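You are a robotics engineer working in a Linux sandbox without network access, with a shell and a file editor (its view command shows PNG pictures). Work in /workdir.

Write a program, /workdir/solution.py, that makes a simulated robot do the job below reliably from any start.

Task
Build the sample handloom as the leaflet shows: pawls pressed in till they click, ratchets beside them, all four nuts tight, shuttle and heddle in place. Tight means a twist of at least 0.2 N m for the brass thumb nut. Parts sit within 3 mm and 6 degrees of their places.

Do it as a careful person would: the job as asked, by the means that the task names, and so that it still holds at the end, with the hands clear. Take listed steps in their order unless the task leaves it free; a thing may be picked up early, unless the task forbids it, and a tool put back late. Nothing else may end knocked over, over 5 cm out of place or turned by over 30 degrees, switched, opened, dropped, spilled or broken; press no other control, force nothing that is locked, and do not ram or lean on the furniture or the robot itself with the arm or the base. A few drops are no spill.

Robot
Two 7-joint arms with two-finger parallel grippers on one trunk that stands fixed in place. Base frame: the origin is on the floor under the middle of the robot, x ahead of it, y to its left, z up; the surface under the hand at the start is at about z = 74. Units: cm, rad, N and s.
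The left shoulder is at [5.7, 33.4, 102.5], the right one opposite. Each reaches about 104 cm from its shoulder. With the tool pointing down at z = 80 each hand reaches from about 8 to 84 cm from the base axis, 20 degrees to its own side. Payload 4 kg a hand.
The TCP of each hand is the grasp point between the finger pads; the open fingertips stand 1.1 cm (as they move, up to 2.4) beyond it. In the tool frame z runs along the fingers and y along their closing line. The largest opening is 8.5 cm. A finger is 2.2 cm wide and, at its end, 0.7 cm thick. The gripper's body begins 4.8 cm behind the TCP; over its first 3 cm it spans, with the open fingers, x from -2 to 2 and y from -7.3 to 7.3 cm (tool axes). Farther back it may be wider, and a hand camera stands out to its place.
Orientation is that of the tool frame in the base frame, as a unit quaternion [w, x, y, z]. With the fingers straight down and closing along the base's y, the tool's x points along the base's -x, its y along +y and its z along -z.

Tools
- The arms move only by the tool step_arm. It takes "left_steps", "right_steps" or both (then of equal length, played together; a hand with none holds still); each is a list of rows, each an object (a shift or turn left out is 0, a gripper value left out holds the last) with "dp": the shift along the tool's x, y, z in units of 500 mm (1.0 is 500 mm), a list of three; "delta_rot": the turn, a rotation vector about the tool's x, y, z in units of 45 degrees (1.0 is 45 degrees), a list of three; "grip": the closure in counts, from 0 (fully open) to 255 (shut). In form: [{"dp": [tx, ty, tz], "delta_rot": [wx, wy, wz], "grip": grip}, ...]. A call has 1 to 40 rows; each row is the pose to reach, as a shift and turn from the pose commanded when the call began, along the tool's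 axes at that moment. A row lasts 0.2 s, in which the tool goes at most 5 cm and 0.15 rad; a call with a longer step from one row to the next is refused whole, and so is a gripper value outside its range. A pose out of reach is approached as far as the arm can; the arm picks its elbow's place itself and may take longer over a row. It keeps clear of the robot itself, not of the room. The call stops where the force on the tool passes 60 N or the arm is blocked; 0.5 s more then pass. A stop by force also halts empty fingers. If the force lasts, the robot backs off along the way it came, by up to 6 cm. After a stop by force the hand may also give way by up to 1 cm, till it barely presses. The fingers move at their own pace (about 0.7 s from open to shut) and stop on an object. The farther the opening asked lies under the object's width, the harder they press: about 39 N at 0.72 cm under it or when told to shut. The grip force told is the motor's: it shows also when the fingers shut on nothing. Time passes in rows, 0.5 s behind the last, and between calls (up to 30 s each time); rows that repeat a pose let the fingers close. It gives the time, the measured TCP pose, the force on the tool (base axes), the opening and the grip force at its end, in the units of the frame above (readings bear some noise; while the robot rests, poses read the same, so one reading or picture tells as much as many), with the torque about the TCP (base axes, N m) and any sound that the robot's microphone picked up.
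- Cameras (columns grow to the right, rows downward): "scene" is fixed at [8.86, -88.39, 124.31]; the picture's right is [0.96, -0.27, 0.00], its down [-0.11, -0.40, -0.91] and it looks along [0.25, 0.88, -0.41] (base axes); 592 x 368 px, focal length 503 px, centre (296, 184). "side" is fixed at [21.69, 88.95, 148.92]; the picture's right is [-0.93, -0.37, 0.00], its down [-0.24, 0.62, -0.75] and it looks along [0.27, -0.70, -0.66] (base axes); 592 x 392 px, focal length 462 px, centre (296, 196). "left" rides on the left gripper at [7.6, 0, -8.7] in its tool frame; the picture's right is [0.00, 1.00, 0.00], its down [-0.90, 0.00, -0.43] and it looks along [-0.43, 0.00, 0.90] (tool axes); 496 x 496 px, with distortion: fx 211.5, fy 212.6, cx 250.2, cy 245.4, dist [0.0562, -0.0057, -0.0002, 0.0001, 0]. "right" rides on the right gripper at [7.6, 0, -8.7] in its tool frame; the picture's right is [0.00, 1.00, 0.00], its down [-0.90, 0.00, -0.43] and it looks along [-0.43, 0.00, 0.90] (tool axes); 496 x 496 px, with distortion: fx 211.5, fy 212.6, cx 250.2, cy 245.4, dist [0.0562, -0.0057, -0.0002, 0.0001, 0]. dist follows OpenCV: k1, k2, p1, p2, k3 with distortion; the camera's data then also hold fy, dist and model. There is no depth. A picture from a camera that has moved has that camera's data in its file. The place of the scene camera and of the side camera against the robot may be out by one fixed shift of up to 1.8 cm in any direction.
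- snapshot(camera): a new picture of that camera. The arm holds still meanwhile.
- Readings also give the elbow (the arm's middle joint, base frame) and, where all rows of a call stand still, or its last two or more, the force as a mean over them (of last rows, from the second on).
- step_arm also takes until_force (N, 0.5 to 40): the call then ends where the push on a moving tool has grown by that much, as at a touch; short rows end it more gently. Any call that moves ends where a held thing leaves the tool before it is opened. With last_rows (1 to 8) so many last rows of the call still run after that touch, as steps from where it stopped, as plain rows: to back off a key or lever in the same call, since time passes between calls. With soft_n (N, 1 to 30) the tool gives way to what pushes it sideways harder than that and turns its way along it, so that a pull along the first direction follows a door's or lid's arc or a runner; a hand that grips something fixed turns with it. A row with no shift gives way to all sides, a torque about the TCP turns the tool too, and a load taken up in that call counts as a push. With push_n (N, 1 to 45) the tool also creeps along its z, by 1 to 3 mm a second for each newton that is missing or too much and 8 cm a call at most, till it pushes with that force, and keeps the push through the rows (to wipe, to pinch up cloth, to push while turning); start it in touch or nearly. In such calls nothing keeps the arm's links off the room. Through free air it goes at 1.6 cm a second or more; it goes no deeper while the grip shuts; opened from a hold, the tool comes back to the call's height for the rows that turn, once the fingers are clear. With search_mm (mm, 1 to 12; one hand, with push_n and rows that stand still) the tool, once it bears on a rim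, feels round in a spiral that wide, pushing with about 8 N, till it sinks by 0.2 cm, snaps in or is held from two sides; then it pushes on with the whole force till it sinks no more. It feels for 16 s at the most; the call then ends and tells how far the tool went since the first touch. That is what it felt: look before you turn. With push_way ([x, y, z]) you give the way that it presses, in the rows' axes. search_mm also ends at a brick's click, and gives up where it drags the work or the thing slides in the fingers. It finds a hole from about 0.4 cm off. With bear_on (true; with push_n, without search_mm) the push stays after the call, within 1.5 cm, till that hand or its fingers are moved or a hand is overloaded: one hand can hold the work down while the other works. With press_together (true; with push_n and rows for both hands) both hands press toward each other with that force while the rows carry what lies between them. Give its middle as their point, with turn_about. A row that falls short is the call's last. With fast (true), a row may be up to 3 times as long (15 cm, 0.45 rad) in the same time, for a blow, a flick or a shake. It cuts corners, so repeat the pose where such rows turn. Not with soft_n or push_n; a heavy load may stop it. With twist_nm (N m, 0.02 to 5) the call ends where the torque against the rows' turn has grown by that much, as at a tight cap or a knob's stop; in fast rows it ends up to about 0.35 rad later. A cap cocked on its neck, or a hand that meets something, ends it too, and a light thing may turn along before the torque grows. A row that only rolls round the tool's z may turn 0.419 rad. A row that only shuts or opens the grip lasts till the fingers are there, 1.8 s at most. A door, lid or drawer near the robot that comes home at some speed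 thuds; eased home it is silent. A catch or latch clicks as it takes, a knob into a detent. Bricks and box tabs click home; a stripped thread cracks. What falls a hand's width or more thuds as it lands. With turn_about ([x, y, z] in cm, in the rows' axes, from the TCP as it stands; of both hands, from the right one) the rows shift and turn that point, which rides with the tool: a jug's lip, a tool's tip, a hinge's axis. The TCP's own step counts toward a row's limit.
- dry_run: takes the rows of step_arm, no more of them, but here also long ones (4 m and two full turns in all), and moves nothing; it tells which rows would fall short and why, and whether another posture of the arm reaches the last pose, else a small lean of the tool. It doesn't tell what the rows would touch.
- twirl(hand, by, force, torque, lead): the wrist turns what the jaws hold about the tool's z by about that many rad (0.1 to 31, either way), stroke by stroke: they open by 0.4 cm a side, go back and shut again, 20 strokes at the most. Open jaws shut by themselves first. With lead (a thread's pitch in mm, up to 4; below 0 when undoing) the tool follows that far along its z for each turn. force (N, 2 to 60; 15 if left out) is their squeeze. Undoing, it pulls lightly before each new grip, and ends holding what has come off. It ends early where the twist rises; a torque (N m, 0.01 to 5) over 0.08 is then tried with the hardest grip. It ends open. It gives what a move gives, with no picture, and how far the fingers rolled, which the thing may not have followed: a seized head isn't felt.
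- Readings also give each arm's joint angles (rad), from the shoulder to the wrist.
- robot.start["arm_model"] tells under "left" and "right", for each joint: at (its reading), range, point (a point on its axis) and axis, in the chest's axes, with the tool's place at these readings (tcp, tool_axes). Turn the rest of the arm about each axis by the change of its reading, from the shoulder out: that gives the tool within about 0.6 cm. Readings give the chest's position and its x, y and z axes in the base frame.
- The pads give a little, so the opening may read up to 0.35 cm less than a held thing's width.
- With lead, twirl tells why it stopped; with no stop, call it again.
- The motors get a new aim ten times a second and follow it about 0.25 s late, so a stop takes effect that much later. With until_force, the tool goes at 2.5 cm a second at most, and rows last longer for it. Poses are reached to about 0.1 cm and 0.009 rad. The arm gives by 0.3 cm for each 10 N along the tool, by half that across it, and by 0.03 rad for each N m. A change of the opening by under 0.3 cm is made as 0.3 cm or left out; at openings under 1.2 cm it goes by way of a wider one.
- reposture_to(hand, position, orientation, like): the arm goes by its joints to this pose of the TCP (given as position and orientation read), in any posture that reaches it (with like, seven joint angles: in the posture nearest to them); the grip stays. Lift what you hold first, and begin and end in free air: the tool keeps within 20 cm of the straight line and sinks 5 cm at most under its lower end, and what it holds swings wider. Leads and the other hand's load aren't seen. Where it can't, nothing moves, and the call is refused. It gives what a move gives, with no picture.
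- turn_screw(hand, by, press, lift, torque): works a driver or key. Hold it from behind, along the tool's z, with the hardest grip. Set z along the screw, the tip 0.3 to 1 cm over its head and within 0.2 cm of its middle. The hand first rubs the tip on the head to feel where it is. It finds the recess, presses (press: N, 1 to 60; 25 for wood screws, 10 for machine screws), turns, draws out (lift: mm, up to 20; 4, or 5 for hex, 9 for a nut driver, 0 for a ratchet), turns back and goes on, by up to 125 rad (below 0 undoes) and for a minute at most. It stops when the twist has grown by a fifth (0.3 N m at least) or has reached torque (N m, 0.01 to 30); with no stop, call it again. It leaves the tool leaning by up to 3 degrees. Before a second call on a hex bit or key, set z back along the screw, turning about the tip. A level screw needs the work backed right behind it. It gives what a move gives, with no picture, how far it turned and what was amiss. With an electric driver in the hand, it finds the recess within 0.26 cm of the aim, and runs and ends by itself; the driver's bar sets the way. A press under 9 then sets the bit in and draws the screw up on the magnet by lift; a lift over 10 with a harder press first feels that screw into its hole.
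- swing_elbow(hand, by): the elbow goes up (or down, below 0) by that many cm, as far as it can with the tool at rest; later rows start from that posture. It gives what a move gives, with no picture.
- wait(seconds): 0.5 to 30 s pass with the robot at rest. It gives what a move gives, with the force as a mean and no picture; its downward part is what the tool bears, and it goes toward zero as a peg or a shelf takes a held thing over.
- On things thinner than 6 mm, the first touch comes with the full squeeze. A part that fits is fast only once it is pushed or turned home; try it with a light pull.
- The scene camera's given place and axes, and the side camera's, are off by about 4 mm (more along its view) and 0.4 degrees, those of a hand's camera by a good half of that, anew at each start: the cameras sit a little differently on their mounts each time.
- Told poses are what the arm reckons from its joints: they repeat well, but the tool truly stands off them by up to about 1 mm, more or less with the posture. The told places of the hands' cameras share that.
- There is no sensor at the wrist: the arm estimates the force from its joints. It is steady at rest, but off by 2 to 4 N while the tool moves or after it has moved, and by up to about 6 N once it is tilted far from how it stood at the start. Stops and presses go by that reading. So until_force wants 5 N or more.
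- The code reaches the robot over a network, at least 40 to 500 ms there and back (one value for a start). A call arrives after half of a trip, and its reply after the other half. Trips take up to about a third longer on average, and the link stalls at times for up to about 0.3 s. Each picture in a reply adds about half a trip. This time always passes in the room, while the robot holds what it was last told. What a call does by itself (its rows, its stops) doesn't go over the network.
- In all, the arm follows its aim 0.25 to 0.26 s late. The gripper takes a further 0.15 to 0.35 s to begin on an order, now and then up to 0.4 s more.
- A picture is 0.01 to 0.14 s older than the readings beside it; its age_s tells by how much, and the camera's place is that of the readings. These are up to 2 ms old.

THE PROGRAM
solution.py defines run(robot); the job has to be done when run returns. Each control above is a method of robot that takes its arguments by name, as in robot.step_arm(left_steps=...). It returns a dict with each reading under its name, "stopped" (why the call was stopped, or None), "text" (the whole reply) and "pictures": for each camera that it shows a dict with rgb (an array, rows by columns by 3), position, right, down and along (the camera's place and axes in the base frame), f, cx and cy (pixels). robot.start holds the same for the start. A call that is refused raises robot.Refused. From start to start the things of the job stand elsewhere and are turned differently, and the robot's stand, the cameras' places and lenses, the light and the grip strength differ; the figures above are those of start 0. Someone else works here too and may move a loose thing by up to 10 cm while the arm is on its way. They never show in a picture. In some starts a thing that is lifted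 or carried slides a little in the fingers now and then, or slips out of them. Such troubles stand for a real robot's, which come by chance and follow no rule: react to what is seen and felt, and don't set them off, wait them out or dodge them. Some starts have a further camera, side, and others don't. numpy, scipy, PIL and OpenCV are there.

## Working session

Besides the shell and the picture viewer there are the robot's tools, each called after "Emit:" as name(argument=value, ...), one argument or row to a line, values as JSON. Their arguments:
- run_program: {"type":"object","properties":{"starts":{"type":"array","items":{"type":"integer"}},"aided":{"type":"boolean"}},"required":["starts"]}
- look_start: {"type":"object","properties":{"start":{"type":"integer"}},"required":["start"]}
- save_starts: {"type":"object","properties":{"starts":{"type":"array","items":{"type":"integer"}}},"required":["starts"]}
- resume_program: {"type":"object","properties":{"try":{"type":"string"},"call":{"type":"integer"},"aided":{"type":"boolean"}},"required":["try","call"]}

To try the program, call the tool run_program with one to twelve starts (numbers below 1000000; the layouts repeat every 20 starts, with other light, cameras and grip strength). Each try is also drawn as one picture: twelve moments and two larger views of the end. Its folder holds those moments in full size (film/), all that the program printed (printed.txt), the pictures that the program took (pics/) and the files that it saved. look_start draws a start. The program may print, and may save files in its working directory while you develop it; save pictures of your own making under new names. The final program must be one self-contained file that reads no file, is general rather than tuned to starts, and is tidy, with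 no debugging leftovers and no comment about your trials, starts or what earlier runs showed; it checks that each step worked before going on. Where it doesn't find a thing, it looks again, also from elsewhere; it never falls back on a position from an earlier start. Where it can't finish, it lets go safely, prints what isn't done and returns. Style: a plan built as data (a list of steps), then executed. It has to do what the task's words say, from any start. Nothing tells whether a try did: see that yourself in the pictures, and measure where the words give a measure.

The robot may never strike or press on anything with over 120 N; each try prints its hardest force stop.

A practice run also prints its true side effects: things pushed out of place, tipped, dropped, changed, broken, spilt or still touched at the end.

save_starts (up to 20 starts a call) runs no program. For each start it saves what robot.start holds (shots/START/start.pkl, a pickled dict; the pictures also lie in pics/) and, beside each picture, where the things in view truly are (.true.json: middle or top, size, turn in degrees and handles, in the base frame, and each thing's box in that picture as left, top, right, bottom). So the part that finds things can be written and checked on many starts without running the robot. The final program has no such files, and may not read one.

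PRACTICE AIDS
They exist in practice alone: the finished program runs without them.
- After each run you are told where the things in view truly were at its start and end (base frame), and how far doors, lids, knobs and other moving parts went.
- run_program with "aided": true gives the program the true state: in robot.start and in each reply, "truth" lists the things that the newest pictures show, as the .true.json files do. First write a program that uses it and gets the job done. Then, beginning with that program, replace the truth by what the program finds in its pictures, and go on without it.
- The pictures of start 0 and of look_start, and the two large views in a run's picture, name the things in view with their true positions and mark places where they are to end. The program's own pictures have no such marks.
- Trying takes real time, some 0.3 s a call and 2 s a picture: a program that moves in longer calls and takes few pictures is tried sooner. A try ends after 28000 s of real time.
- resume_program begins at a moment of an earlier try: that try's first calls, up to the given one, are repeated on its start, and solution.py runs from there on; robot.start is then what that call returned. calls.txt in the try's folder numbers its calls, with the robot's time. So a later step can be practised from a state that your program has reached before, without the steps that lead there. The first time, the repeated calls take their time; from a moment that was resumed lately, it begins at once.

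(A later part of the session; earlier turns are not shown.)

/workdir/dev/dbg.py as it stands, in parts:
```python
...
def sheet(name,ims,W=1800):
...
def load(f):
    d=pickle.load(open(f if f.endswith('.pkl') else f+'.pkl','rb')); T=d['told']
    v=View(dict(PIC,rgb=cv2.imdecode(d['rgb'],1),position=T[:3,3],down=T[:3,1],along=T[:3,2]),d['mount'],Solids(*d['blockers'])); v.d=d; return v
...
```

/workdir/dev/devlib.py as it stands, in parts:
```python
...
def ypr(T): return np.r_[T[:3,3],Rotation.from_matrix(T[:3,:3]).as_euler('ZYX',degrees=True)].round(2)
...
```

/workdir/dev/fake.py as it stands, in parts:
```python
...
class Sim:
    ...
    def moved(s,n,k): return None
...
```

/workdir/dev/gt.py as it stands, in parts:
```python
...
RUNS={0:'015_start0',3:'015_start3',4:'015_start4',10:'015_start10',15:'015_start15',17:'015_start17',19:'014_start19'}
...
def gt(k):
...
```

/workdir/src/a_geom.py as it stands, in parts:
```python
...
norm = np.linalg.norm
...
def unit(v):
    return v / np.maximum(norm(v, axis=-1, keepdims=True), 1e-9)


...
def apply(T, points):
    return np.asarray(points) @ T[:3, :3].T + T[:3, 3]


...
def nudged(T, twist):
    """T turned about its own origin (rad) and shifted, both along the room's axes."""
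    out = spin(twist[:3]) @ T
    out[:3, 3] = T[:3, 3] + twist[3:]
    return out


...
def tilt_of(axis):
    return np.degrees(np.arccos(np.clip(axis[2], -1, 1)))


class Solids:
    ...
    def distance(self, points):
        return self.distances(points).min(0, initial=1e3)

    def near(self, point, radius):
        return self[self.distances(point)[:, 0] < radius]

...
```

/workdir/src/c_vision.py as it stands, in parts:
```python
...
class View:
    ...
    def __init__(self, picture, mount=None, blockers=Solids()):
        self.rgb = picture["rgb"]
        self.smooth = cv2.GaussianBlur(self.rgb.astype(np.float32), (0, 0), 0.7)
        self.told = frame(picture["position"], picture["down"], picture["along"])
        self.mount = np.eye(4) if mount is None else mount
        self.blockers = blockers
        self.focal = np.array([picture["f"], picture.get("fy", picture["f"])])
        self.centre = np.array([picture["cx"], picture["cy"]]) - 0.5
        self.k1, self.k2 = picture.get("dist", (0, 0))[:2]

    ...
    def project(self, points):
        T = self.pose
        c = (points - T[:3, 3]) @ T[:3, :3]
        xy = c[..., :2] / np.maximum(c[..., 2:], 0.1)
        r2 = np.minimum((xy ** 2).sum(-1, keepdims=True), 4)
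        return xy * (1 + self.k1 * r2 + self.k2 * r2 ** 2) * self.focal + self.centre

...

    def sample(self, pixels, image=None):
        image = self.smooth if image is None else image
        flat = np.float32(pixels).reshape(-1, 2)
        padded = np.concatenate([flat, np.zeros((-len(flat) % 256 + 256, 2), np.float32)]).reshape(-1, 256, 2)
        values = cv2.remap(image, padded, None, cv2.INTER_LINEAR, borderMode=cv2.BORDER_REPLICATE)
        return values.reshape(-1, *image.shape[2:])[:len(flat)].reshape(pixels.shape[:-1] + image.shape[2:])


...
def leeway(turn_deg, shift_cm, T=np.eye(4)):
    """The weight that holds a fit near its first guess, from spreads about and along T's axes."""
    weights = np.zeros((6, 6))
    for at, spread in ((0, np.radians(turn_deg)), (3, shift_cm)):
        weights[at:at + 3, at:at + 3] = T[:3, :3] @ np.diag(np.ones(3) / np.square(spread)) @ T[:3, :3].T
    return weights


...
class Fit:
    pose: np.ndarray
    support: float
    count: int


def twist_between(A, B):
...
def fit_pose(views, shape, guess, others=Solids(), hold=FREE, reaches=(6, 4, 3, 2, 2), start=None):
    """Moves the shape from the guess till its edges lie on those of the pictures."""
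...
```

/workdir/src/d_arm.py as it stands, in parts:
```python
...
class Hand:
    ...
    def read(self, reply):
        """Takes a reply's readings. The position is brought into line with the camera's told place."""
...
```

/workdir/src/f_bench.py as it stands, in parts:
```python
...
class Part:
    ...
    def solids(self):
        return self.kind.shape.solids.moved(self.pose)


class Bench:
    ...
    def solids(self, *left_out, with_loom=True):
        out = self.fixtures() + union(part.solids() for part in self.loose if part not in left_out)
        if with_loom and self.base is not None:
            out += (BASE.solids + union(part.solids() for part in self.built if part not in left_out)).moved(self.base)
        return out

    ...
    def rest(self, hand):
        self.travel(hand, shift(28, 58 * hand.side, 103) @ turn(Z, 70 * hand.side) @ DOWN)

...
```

```bash
cd /workdir && cat > src/e_find.py <<'E'


# ---------------------------------------------------------------- finding things

# Each material against the tray's felt: mean and spread of log green, log red/green and log blue/green.
MATERIALS = {
    "felt": [((0, 0, 0), (0.3, 0.07, 0.05)), ((-0.7, -0.08, -0.03), (0.3, 0.1, 0.07))],
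    "pale wood": [((1.1, -0.27, -0.46), (0.25, 0.05, 0.06)), ((0.6, -0.2, -0.52), (0.35, 0.06, 0.09))],
    "dark wood": [((0.35, -0.22, -0.27), (0.3, 0.09, 0.08)), ((-0.25, -0.12, -0.38), (0.4, 0.1, 0.11))],
    "red wood": [((0.5, 0.1, -0.7), (0.3, 0.08, 0.16)), ((-0.25, 0.12, -0.72), (0.35, 0.1, 0.17))],
    "brass": [((0.6, -0.22, -0.88), (0.45, 0.1, 0.14)), ((1.5, -0.45, -0.6), (0.25, 0.1, 0.2))],
    "cream": [((1.2, -0.39, -0.26), (0.25, 0.04, 0.04))],
    "green": [((0.7, -1.1, -0.25), (0.35, 0.12, 0.06))],
    "orange": [((0.25, 0.42, -0.9), (0.25, 0.1, 0.16))],
    "red": [((-0.3, 0.7, -0.38), (0.35, 0.16, 0.12))],
    "grey": [((-0.3, -0.45, -0.1), (0.6, 0.1, 0.08)), ((1.3, -0.48, -0.12), (0.4, 0.07, 0.07))],
}


@functools.lru_cache(24)
def colours(view):
    """For each material, how likely each pixel is to show it."""
    r, g, b = np.moveaxis(view.smooth, 2, 0)
    felt = view.smooth[(b > 0.85 * g) & (r > 1.5 * g) & (r < 2.6 * g) & (g > 20)]
    felt = np.median(np.r_[felt, np.tile((90, 48, 51), (200, 1))], axis=0)
    r, g, b = np.moveaxis(np.log((view.smooth + 8) / (felt + 8)), 2, 0)
    tone = np.float32([g, r - g, b - g])
    weights = {name: sum((1 + sum(((t - m) / s) ** 2 for t, m, s in zip(tone, mean, spread)) / 5) ** -4 / np.prod(spread)
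                         for mean, spread in modes) / len(modes) for name, modes in MATERIALS.items()}
    total = sum(weights.values())
    return {name: np.float16(weight / total) for name, weight in weights.items()}
E
cat > /tmp/a.py <<'E'
exec(open('/workdir/dev/dbg.py').read());exec(open('/workdir/dev/gt.py').read())
PAL={"felt":(60,0,60),"pale wood":(200,200,200),"dark wood":(255,120,0),"red wood":(0,100,200),"brass":(0,255,255),"cream":(255,255,255),"green":(0,200,0),"orange":(0,160,255),"red":(0,0,255),"grey":(90,90,90)}
def seg(v,sc=0.8):
    c=colours(v);im=sum(np.float32(c[n])[...,None]*np.array(PAL[n]) for n in PAL)
    return cv2.rotate(cv2.resize(np.uint8(im),None,fx=sc,fy=sc),cv2.ROTATE_180)
ims=[]
for k in (0,4,10,15,17):
    for f in ('surl20','surl22','surr11'):
        ims.append(seg(load(f'/workdir/runs/{RUNS[k]}/{f}'))[90:])
sheet('a',[ims[i] for i in np.arange(15).reshape(5,3).T.ravel()],2000)
E
python3 /tmp/a.py
```

```text
(no output)
```

View /workdir/v/a.png

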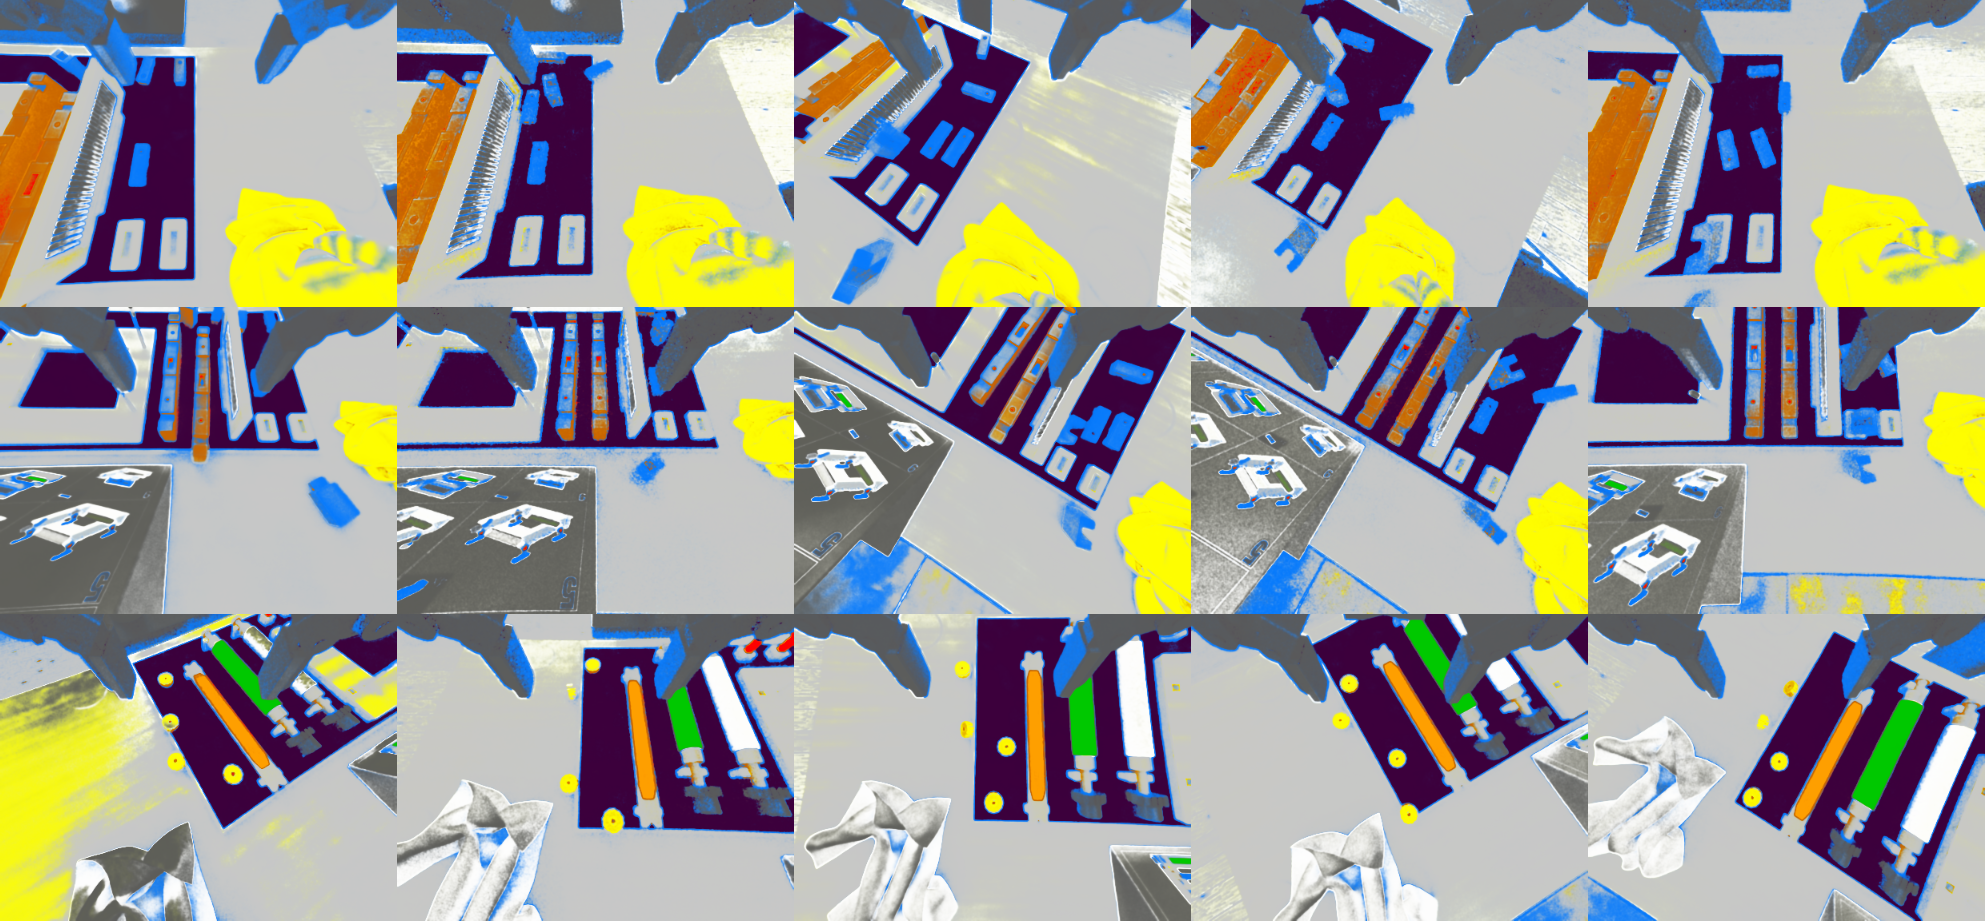

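```bash
cd /workdir && cat dev/exp.py; cat dev/e8.py | cut -c1-260; cut -c1-330 runs/011_start7/printed.txt | head -70
```

```text
def travel(H,T,z=95,opening=None):
    q=H.arm.posture(T); top=at_height(T,max(z,T[2,3]))
    up=at_height(H.aim,max(z,H.aim[2,3]))
    path=between(H.aim,up,4.5); a=H.aim; H.aim=up; path+=H.crossing(top,q); H.aim=a; path+=between(top,T,4.5)
    qe,m=H.arm.track(path,H.joints)
    assert m>0.03,(m,qe,q)
    st=H.play(path,opening)
    if st or abs(qe-H.joints).max()>0.15: print("travel",H.name,"plan",q,"pred",qe,"got",H.joints,st or "")
    assert gap(T,H.pose)[0]<0.5
def say(H,tag): print(tag,H.pose[:3,3],'w',H.opening,'F',H.force,'M',H.moment,brief(H.reply))
def calibrate(H,c):
    V=[]
    for yaw,pitch,dx,dy in ((0,0,-7,0),(90,-20,-2,8),(90,20,-2,-12),(180,15,5,0)):
        travel(H,shift(c[0]+dx,c[1]+dy*H.side,94)@turn(Z,yaw*H.side)@turn(Y,-pitch)@DOWN,94);V.append(H.look())
    B=fit_mount(V,BASE,shift(*c),Solids(),0.05);print('base',ypr(B),'mount',ypr(H.mount),rate_pose(V,BASE,B).support)
    return B
def pick(H,T,w,extra=1.4):
    travel(H,shift(0,0,4)@T,opening=w+extra);H.move(T,1,until_force=8);say(H,'down');H.grip(max(w-1,0));say(H,'gripped');
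    G=H.pose;H.move(shift(0,0,5)@H.aim,2);return G
def tool_at(P,point,depth,w,yaw):
    p=apply(P,point);return shift(p+Z*(finger_tip(w)-depth))@turn(Z,yaw+ypr(P)[3])@DOWN
def see(H,shape,T,n=1,**k):
    v=H.look();f=fit_pose([v],shape,T,**k);print('  see',ypr(f.pose),'%.2f'%f.support,f.count);return f.pose,v
def mnt(v): 
    T=shift(v[:3]);T[:3,:3]=Rotation.from_euler('ZYX',v[3:],degrees=True).as_matrix();return T
def exact(H,T):
    H.move(T)
    H.aim=H.aim; e=twist_between(H.pose,T); print('  exact',e[3:],np.degrees(e[:3]))
def put(H,shape,G,B,seat,rise,z=93,search=4,n=8):
    goal=B@seat
    travel(H,shift(0,0,rise+1)@goal@inv(G),z)
    B,v=see(H,BASE,B,hold=ON_LEVEL,others=shape.solids.moved(H.pose@G)+BUILT.moved(B));keep(v,f'h{H.reply["time_s"]:.0f}',P=H.pose@G);goal=B@seat
    f=fit_pose([v],shape,H.pose@G,hold=leeway((0.5,2,0.5),(0.2,0.03,0.2),H.pose));print('  in hand',ypr(inv(H.pose@G)@f.pose),'%.2f'%f.support,f.count);G[:]=inv(H.pose)@f.pose
    exact(H,shift(0,0,rise+0.4)@goal@inv(G))
    H.move(shift(0,0,-0.4)@goal@inv(G),0.3,until_force=6);say(H,'touch');r=ypr(inv(goal)@H.pose@G);print('  rel',r)
    if search and r[2]>0.25:
        H.play([H.aim]*3,push_n=n,search_mm=search);say(H,'search');print('  rel',ypr(inv(goal)@H.pose@G))
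    return B,goal
def leave(H,shape,goal,w,up=5):
    H.grip(w);H.move(shift(0,0,up)@H.aim);v=H.look();keep(v,f'p{H.reply["time_s"]:.0f}',P=goal);f=fit_pose([v],shape,goal,hold=leeway(3,0.3));print('  placed',ypr(inv(goal)@f.pose),'%.2f'%f.support)
BUILT=union(CHEEK.solids.moved(shift(0,s*STUD_Y,2.5)) for s in SIDES)+union(BEAM.solids.moved(shift(s*10,0,4.75)) for s in SIDES)
def run(robot):
    L,R=Hand(robot,'left'),Hand(robot,'right')
    R.mount[:]=mnt([-0.06,0.13,0.27,0.06,0.1,-0.02]);L.mount[:]=mnt([0,-0.04,-0.17,-0.02,-0.07,-0.01])
    BR,BL=shift(44.37,2.15,76.43),shift(44.05,2.1,76.52)
    T=at_height(frame(R.pose[:3,3],R.pose[:3,1],-Z),R.pose[2,3]);R.move(T)
    for k in range(3):
        R.call('twirl',by=25,lead=1.0,torque=0.3);say(R,'twirl');print(ypr(R.pose))
        if 'stopped' in R.reply['text'] or R.reply['stopped'] or float(R.reply['text'].split('fingers rolled: ')[1].split()[0])<24: break
    print([k for k in R.reply if not k.startswith(('left','right'))])
    R.move(shift(0,0,5)@R.aim);BR,v=see(R,BASE,BR,hold=ON_LEVEL,others=BUILT.moved(BR));keep(v,'tight')
    travel(R,down(30,-58,105,-60),105)
    for P,sy in ((shift(54.5,36,77.7),1),):
        travel(L,down(54.5,31,88,90),opening=5);v=L.look();keep(v,'post')
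        fs=[fit_pose([v],POST,P@turn(Z,a),hold=ON_LEVEL) for a in (0,180)];print([f.support for f in fs]);P=max(fs,key=lambda f:f.support).pose;print(ypr(P))
        G=inv(pick(L,tool_at(P,(0,0,2.7),2,3.6,90-ypr(P)[3]),3.6))@P
        seat=shift(0,STUD_Y,6.4) if abs(ypr(P)[3])<90 else shift(0,-STUD_Y,6.4)@turn(Z,180)
        BL,goal=put(L,POST,G,BL,seat,1.3);leave(L,POST,goal,5)
    P=shift(63.1,33.9,76.7)@turn(Z,38)
    travel(L,down(60,31,88,60),opening=5);v=L.look();keep(v,'post2')
    fs=[fit_pose([v],POST,P@turn(Z,a),hold=ON_LEVEL) for a in (0,180)];print([f.support for f in fs]);P=max(fs,key=lambda f:f.support).pose;print(ypr(P))
    seat=shift(0,0,6.4)@turn(Z,180)@shift(0,0,-6.4)@seat
    G=inv(pick(L,tool_at(P,(0,0,2.7),2,3.6,90 if abs(ypr(P)[3])<90 else -90),3.6))@P
    BL,goal=put(L,POST,G,BL,seat,1.3);leave(L,POST,goal,5)
    travel(L,down(30,58,105,60),105)
    P=shift(44.6,-33.5,76.2)@turn(Z,90)
    T=tool_at(P,(0,0,0),0.6,2.6,-90)
    travel(R,shift(0,0,10)@T,opening=4);P,v=see(R,SHUTTLE,P,hold=ON_LEVEL)
    G=inv(pick(R,tool_at(P,(0,0,0),0.6,2.6,-90),2.6))@P
    BR,goal=put(R,SHUTTLE,G,BR,shift(SHUTTLE_X,0,4.65),4.2,search=0);leave(R,SHUTTLE,goal,3.6,8)
    travel(R,down(30,-58,105,-60),105)
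    P=shift(44.5,30.5,79.2)@turn(Z,90)
    travel(L,shift(0,0,8)@tool_at(P,(0,0,4.4),1.3,1.2,-90),opening=2.8);P,v=see(L,HEDDLE,P,hold=ON_LEVEL)
    G=inv(pick(L,tool_at(P,(0,0,4.4),1.3,1.2,-90),1.2))@P
    BL,goal=put(L,HEDDLE,G,BL,shift(0,0,10.5)@turn(Z,180),3.0,z=98);leave(L,HEDDLE,goal,2.8,6)
    travel(L,down(30,58,105,60),105)
twirl [37.09 -9.36 85.55] w 3.87 F [-1.  -0.6 -0.1] M [ 0.07 -0.27 -0.01] time_s: 543.1 | fingers rolled: 13.055 | strokes: 8 | stopped: the twist at the wrist rose to the torque asked for
[  37.09   -9.36   85.55  -25.88   -1.03 -179.88]
['stopped', 'text', 'time_s', 'chest position', 'chest axes', 'fingers rolled', 'strokes', 'pictures']
  see [44.46  2.1  76.43 -0.04 -0.01  0.01] 0.67 330
travel right plan [-1.33  0.14 -0.6   1.72  0.08  1.3   2.81] pred [-0.27  0.1   0.6   1.75 -0.06  1.3   2.98] got [-1.79  0.32 -1.27  1.71  0.31  1.35  2.56] 
[np.float64(0.6685952311619228), np.float64(0.6056126411860397)]
[54.42 36.12 77.68  0.22  0.   -0.  ]
down [54.38 36.13 80.6 ] w 5.06 F [-0.4  0.3  0.9] M [-0.15  0.04  0.03] time_s: 561.5
gripped [54.4  36.15 80.68] w 3.58 F [0.2 0.4 0.7] M [-0.15  0.19 -0.1 ] time_s: 563.1
  see [44.13  2.1  76.56 -0.33 -0.    0.  ] 0.76 188
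  in hand [-0.09  0.    0.09 -0.26 -0.49 -0.6 ] 0.65 105
  exact [-0.04 -0.05  0.11] [ 0.12 -0.16  0.04]
touch [44.3  13.6  85.87] w 3.58 F [ 0.6 -0.2  1.8] M [-0.16  0.14  0.05] time_s: 572.1 | stopped in row 7 (left hand): the force on the tool changed by as much as was asked; the commanded pose now lies on the row's line, as far along as the tool got
  rel [-0.01 -0.01  0.01 -0.04  0.16 -0.12]
  placed [-0.02  0.03 -0.2  -0.59 -0.41 -0.8 ] 0.84
[np.float64(0.8066870295145299), np.float64(0.740312328923237)]
[63.03 33.98 76.69 38.24  0.    0.  ]
down [63.02 34.02 79.79] w 4.99 F [-1.2 -0.9  1. ] M [ 0.04 -0.24  0.02] time_s: 585.9
gripped [63.02 34.03 79.81] w 3.58 F [-1.1 -0.9  1.2] M [ 0.04 -0.24  0.03] time_s: 587.4
  see [44.22  2.13 76.55 -0.32  0.    0.01] 0.72 207
  in hand [ 0.07 -0.11 -0.07  0.23  0.48 -1.52] 0.70 107
  exact [-0.03  0.01  0.09] [-0.07  0.29 -0.01]
touch [44.33 -9.45 87.17] w 3.58 F [-0.8  0.5  1.2] M [-0.15  0.17 -0.07] time_s: 598.2 | stopped in row 5 (left hand): the force on the tool changed by as much as was asked; the commanded pose now lies on the row's line, as far along as the tool got
  rel [-0.11  0.01  1.03  0.17  0.21 -0.15]
search [44.24 -9.52 86.  ] w 3.58 F [-0.9  1.4  1.8] M [-0.42  0.   -0.14] time_s: 602.6 | the left tool went since the first touch: [-0.04, -0.04, -1.15] | stopped in row 3 (left hand): it sank and bears again, or is held from two sides; the commanded pose is now the measured one
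  rel [-0.02  0.05 -0.14  0.09  0.21 -0.64]
  placed [-0.01  0.06 -0.17  0.05  0.66  0.08] 0.82
  see [ 44.67 -33.5   76.21  90.2    0.     0.  ] 0.68 168
down [ 44.67 -33.36  78.07] w 3.87 F [-0.9  0.1 -3.4] M [ 0.02 -0.21  0.01] time_s: 622.8
gripped [ 44.67 -33.37  78.1 ] w 2.59 F [-0.6  0.1 -3.4] M [ 0.02 -0.2   0.  ] time_s: 624.5
  see [44.48  2.12 76.43  0.02 -0.01  0.01] 0.63 174
  in hand [-0.03 -0.19  0.39 -0.01 -0.03  2.66] 0.60 132
  exact [ 0.2  -0.12 -0.17] [-0.05  0.28 -0.42]
touch [40.67  2.46 83.27] w 2.59 F [-3.2  0.1 -1.1] M [-0.07 -0.52  0.06] time_s: 636.7 | stopped in row 17 (right hand): the force on the tool changed by as much as was asked; the commanded pose now lies on the row's line, as far along as the tool got
  rel [-0.16  0.09  0.7   0.42 -0.28  0.54]
  placed [ 0.17  0.09  0.25  0.78 -3.63  0.03] 0.70
  see [44.42 30.59 79.2  89.89  0.   -0.  ] 0.79 85
down [44.42 30.54 84.75] w 2.5 F [-0.1  0.3  0.9] M [-0.17  0.01 -0.01] time_s: 656.8
gripped [44.43 30.55 84.79] w 1.22 F [-0.1  0.4  1. ] M [-0.14 -0.02  0.  ] time_s: 658.3
  see [44.17  2.15 76.53 -0.3   0.    0.01] 0.63 288
  in hand [ 0.02 -0.   -0.02  0.11  0.51 -0.09] 0.91 52
  exact [-0.02  0.07 -0.05] [ 0.16 -0.22 -0.15]
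touch [44.35  2.08 92.23] w 1.22 F [-0.6 -0.3  0.6] M [-0.27 -0.03 -0.06] time_s: 669.0
  rel [-0.06  0.09 -0.41  0.07 -0.06  0.16]
  placed [ 0.   -0.13 -0.16  0.03  0.07 -1.81] 0.90
```

```bash
cd /workdir && python3 - <<'E'
import re
s=open('src/e_find.py').read()
s=s[:s.index('@functools.lru_cache(24)')]+'''def material_map(view, materials):
    """How likely each pixel is to show one of the materials, which come with weights."""
    r, g, b = np.moveaxis(view.smooth, 2, 0)
    if view.likelihoods is None:
        felt = view.smooth[(b > 0.85 * g) & (r > 1.5 * g) & (r < 2.6 * g) & (g > 20)]
        felt = np.median(np.r_[felt, np.tile((90, 48, 51), (200, 1))], axis=0)
        red, green, blue = np.moveaxis(np.log((view.smooth + 8) / np.float32(felt + 8)), 2, 0)
        odds = {}
        for name, modes in MATERIALS.items():
            odds[name] = 0
            for mean, spread in modes:
                off = [(tone - m) / s for tone, m, s in zip((green, red - green, blue - green), mean, spread)]
                off[1] = np.where(r > 246, np.maximum(off[1], 0), off[1])
                odds[name] += (1 + sum(o * o for o in off) / 5) ** -4 / float(np.prod(spread) * len(modes))
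        total = sum(odds.values())
        view.likelihoods = {name: np.float16(odd / total) for name, odd in odds.items()}
    return sum(weight * np.float32(view.likelihoods[name]) for name, weight in materials.items())


class Hull:
    """The places in a region that have a kind's colours in all pictures that show them."""

    def __init__(self, kind, views, region, solids):
        self.kind, self.step = kind, 0.4 if kind.shape.size < 10 else 0.5
        self.low, high = np.array(region, float)
        grid = np.stack(np.meshgrid(*(np.arange(a, b, self.step) for a, b in zip(self.low, high)), indexing="ij"), -1)
        self.size, points = np.array(grid.shape[:3]), np.float32(grid.reshape(-1, 3))
        maps = [material_map(view, kind.materials) for view in views]
        hits = sum((view.sample(view.project(points), image) > 0.4) * 1 for view, image in zip(views, maps))
        some = np.flatnonzero(hits >= min(2, len(views)))
        total, seen = np.zeros((2, len(some)))
        for view, image in zip(views, maps):
            shows = in_batches(lambda p: view.shows(p, solids), points[some])
            total += shows * np.log(0.12 + view.sample(view.project(points[some]), image))
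            seen += shows
        self.filled = np.zeros(len(points))
        self.filled[some] = np.clip(np.exp(total / np.maximum(seen, 1)) - 0.12, 0, 1) * seen / (seen + 0.6)
        self.points, self.solids = points, solids

    def at(self, poses, points):
        cells = np.rint((points @ poses[:, :3, :3].transpose(0, 2, 1) + poses[:, None, :3, 3] - self.low) / self.step)
        return self.filled[np.ravel_multi_index(np.moveaxis(cells.astype(int), 2, 0), self.size, mode="clip")]

    def score(self, poses):
        return self.at(poses, self.kind.inside).mean(1) - 0.8 * self.at(poses, self.kind.around).mean(1)

    def erase(self, pose):
        some = np.flatnonzero(self.filled > 0)
        self.filled[some[self.kind.shape.solids.moved(pose).distance(self.points[some]) < 0.5]] = 0
'''
open('src/e_find.py','w').write(s)
s=open('src/c_vision.py').read()
s=s.replace("        self.blockers = blockers\n","        self.blockers, self.likelihoods = blockers, None\n")
open('src/c_vision.py','w').write(s)
E
python3 -c "import numpy,scipy,cv2,sys;print(numpy.__version__,scipy.__version__,cv2.__version__,sys.version)"; nproc; free -g
```

```text
2.3.5 1.16.1 4.12.0 3.13.15 (main, Aug  5 2026, 12:25:43) [GCC 15.3.0]
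2
               total        used        free      shared  buff/cache   available
Mem:               3           0           3           0           0           3
Swap:              0           0           0
```

```bash
cd /workdir && python3 - <<'E'
s=open('src/e_find.py').read()
s=s[:s.index('class Hull:')]+'''class Hull:
    """The places in a region that have a kind's colours in all pictures that show them."""

    def __init__(self, kind, views, region, solids):
        self.kind, self.step = kind, 0.4 if kind.shape.size < 10 else 0.55
        self.low, high = np.array(region, float)
        axes = [np.arange(a, b, self.step, dtype=np.float32) for a, b in zip(self.low, high)]
        self.filled = np.zeros([len(axis) + 2 for axis in axes], np.float32)
        points = np.stack(np.meshgrid(*axes, indexing="ij"), -1).reshape(-1, 3)
        maps = [material_map(view, kind.materials) for view in views]
        cores = [np.float32(ndimage.minimum_filter(image, 3) > 0.3) for image in maps]
        kept, values = [], []
        for batch in np.array_split(points, len(points) // 40000 + 1):
            batch = batch[sum(view.sample(view.project(batch), core) for view, core in zip(views, cores)) > 0.5]
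            total, seen = np.zeros((2, len(batch)))
            for view, image in zip(views, maps):
                pixels = view.project(batch)
                shows = view.unhidden(batch, pixels, solids)
                total += shows * np.log(0.12 + view.sample(pixels, image))
                seen += shows
            value = np.clip(np.exp(total / np.maximum(seen, 1)) - 0.12, 0, 1) * seen ** 2 / (seen ** 2 + 1)
            kept.append(batch[value > 0.05])
            values.append(value[value > 0.05])
        self.points = np.concatenate(kept)
        self.filled.flat[self.cells(self.points)] = np.concatenate(values)

    def cells(self, points):
        index = ((points - self.low) / self.step + 1.5).astype(int)
        return np.ravel_multi_index(np.moveaxis(index, -1, 0), self.filled.shape, mode="clip")

    def score(self, poses):
        """How well the kind fills the hull in each pose, with nothing of the hull left round it."""
        inside, around = (self.filled.ravel()[self.cells(p @ poses[:, :3, :3].transpose(0, 2, 1) + poses[:, None, :3, 3])]
                          for p in self.kind.probes)
        return inside.mean(1) - 0.8 * around.mean(1)

    def erase(self, pose):
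        inside = self.kind.shape.solids.moved(pose).distance(self.points) < 0.5
        self.filled.flat[self.cells(self.points[inside])] = 0

    def best_pose(self, chance):
        """The best score and its pose, from random tries that are improved round by round."""
        weights = np.float64(self.filled.flat[self.cells(self.points)]) ** 3
        if weights.sum() < 1:
            return 0, None
        count, size = 4000, self.kind.shape.size
        poses = np.array(self.kind.rests)[chance.integers(-len(self.kind.rests), len(self.kind.rests), count).clip(0)]
        poses[:, :3, :3] = Rotation.from_euler("z", chance.uniform(0, 7, (count, 1))).as_matrix() @ poses[:, :3, :3]
        poses[:, :3, 3] = (chance.choice(self.points, count, p=weights / weights.sum())
                           - np.einsum("nij,nj->ni", poses[:, :3, :3], chance.choice(self.kind.probes[0], count)))
        for keep, spread in zip((80, 60, 40, 30, 20, 12, 8, 5, 3, 2), np.geomspace(0.3 * size + 0.3, 0.15, 10)):
            broods = poses.reshape(min(len(poses), count), -1, 4, 4)
            scores = self.score(poses).reshape(len(broods), -1)
            best = np.argsort(-scores.max(1))[:keep]
            poses, count = np.repeat(broods[best, scores.argmax(1)[best]], 800 // keep, axis=0), keep
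            steps = chance.normal(0, spread, (len(poses), 6)) * chance.random((len(poses), 6)) ** 2 * (1, 1, 1.5, 1, 1, 0.5)
            steps[::800 // keep] = 0
            poses[:, :3, :3] = Rotation.from_rotvec(steps[:, :3] / size).as_matrix() @ poses[:, :3, :3]
            poses[:, :3, 3] += steps[:, 3:]
        scores = self.score(poses)
        return scores.max(), poses[scores.argmax()]


def clearest(views, shape, T, solids, count=4):
    """The pictures that show most of a shape."""
    skin = apply(T, shape.skin[::len(shape.skin) // 40 + 1])
    merits = np.array([view.shows(skin, solids).mean() / norm(view.eye - T[:3, 3]) for view in views])
    return [views[i] for i in np.argsort(-merits)[:count] if merits[i] > 0.3 * merits.max()]


def levelled(kind, T):
    """The nearest pose in which the kind lies as it would on a level top, and how far off that is."""
    up = max((twin[:3, :3].T @ rest[2, :3] for rest in kind.rests for twin in kind.twins),
             key=lambda axis: axis @ T[2, :3])
    axis = T[:3, :3] @ up
    return nudged(T, np.r_[unit(np.cross(axis, Z)) * np.radians(tilt_of(axis)), 0, 0, 0]), tilt_of(axis)


def settle(kind, views, guess, solids, flips=True):
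    """Fits a part near the guess, trying the turns in which it looks much the same and the nearest level pose."""
    solids = solids.near(guess[:3, 3], 30)
    views = clearest(views, kind.shape, guess, solids)
    fits = []
    for flip in kind.flips if flips else kind.flips[:1]:
        start = (fits[0].pose if fits else guess) @ flip
        fits.append(fit_pose(views, kind.shape, start, solids, leeway(15, 1)))
        level, off = levelled(kind, fits[-1].pose)
        if off < 15:
            fits.append(fit_pose(views, kind.shape, level, solids, leeway((0.1, 0.1, 15), 1), (4, 3, 2, 2)))
            fits[-1].merit = 0.04
    return max(fits, key=lambda fit: fit.support + fit.merit)


def hunt(kind, views, region, solids, wanted):
    """Finds up to so many parts of a kind in a region, given as its lowest and highest corner."""
    hull, chance, found = Hull(kind, views, region, solids), np.random.default_rng(0), []
    for _ in range(wanted + 3):
        score, pose = hull.best_pose(chance)
        if score < 0.08:
            break
        fit = settle(kind, views, pose, solids)
        fit.merit = hull.score(fit.pose[None])[0]
        if DEBUG: print('    ', kind.name, ypr(pose), '%.2f ->' % score, ypr(fit.pose), '%.2f %.2f' % (fit.merit, fit.support), fit.count)
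        if fit.support > 0.4 and fit.merit > 0.05:
            found.append(fit)
            solids = solids + kind.shape.solids.moved(fit.pose)
            pose = fit.pose
        if sum(fit.support > 0.55 and fit.merit > 0.15 for fit in found) == wanted:
            break
        hull.erase(pose)
    return sorted(found, key=lambda fit: -fit.support - fit.merit)[:wanted]
DEBUG=False
'''
open('src/e_find.py','w').write(s)
s=open('src/c_vision.py').read()
s=s.replace("""    support: float
    count: int
""","""    support: float
    count: int
    merit: float = 0.0
""")
s=s.replace('''    def sample(self, pixels, image=None):''','''    def unhidden(self, points, pixels, others):
        """The same for very many points, from a coarse depth picture of the solids."""
        if self.depth_of is not others:
            self.depth_of, grid = others, np.moveaxis(np.indices(self.rgb.shape[1::-1])[:, 1::3, 1::3], 0, -1)
            rays = self.rays(grid.transpose(1, 0, 2))
            self.depth = np.float32([(others + self.blockers.grown(0.2)).depths(self.eye, row) for row in rays])
        depth = cv2.copyMakeBorder(self.depth, 1, 1, 1, 1, cv2.BORDER_CONSTANT)
        column, row = np.clip(pixels / 3 + 1.17, 0, np.array(depth.shape[::-1]) - 1).astype(int).T
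        return norm(points - self.eye, axis=1) < depth[row, column] + 0.1

    def sample(self, pixels, image=None):''')
open('src/c_vision.py','w').write(s)
E
```

```text
(no output)
```

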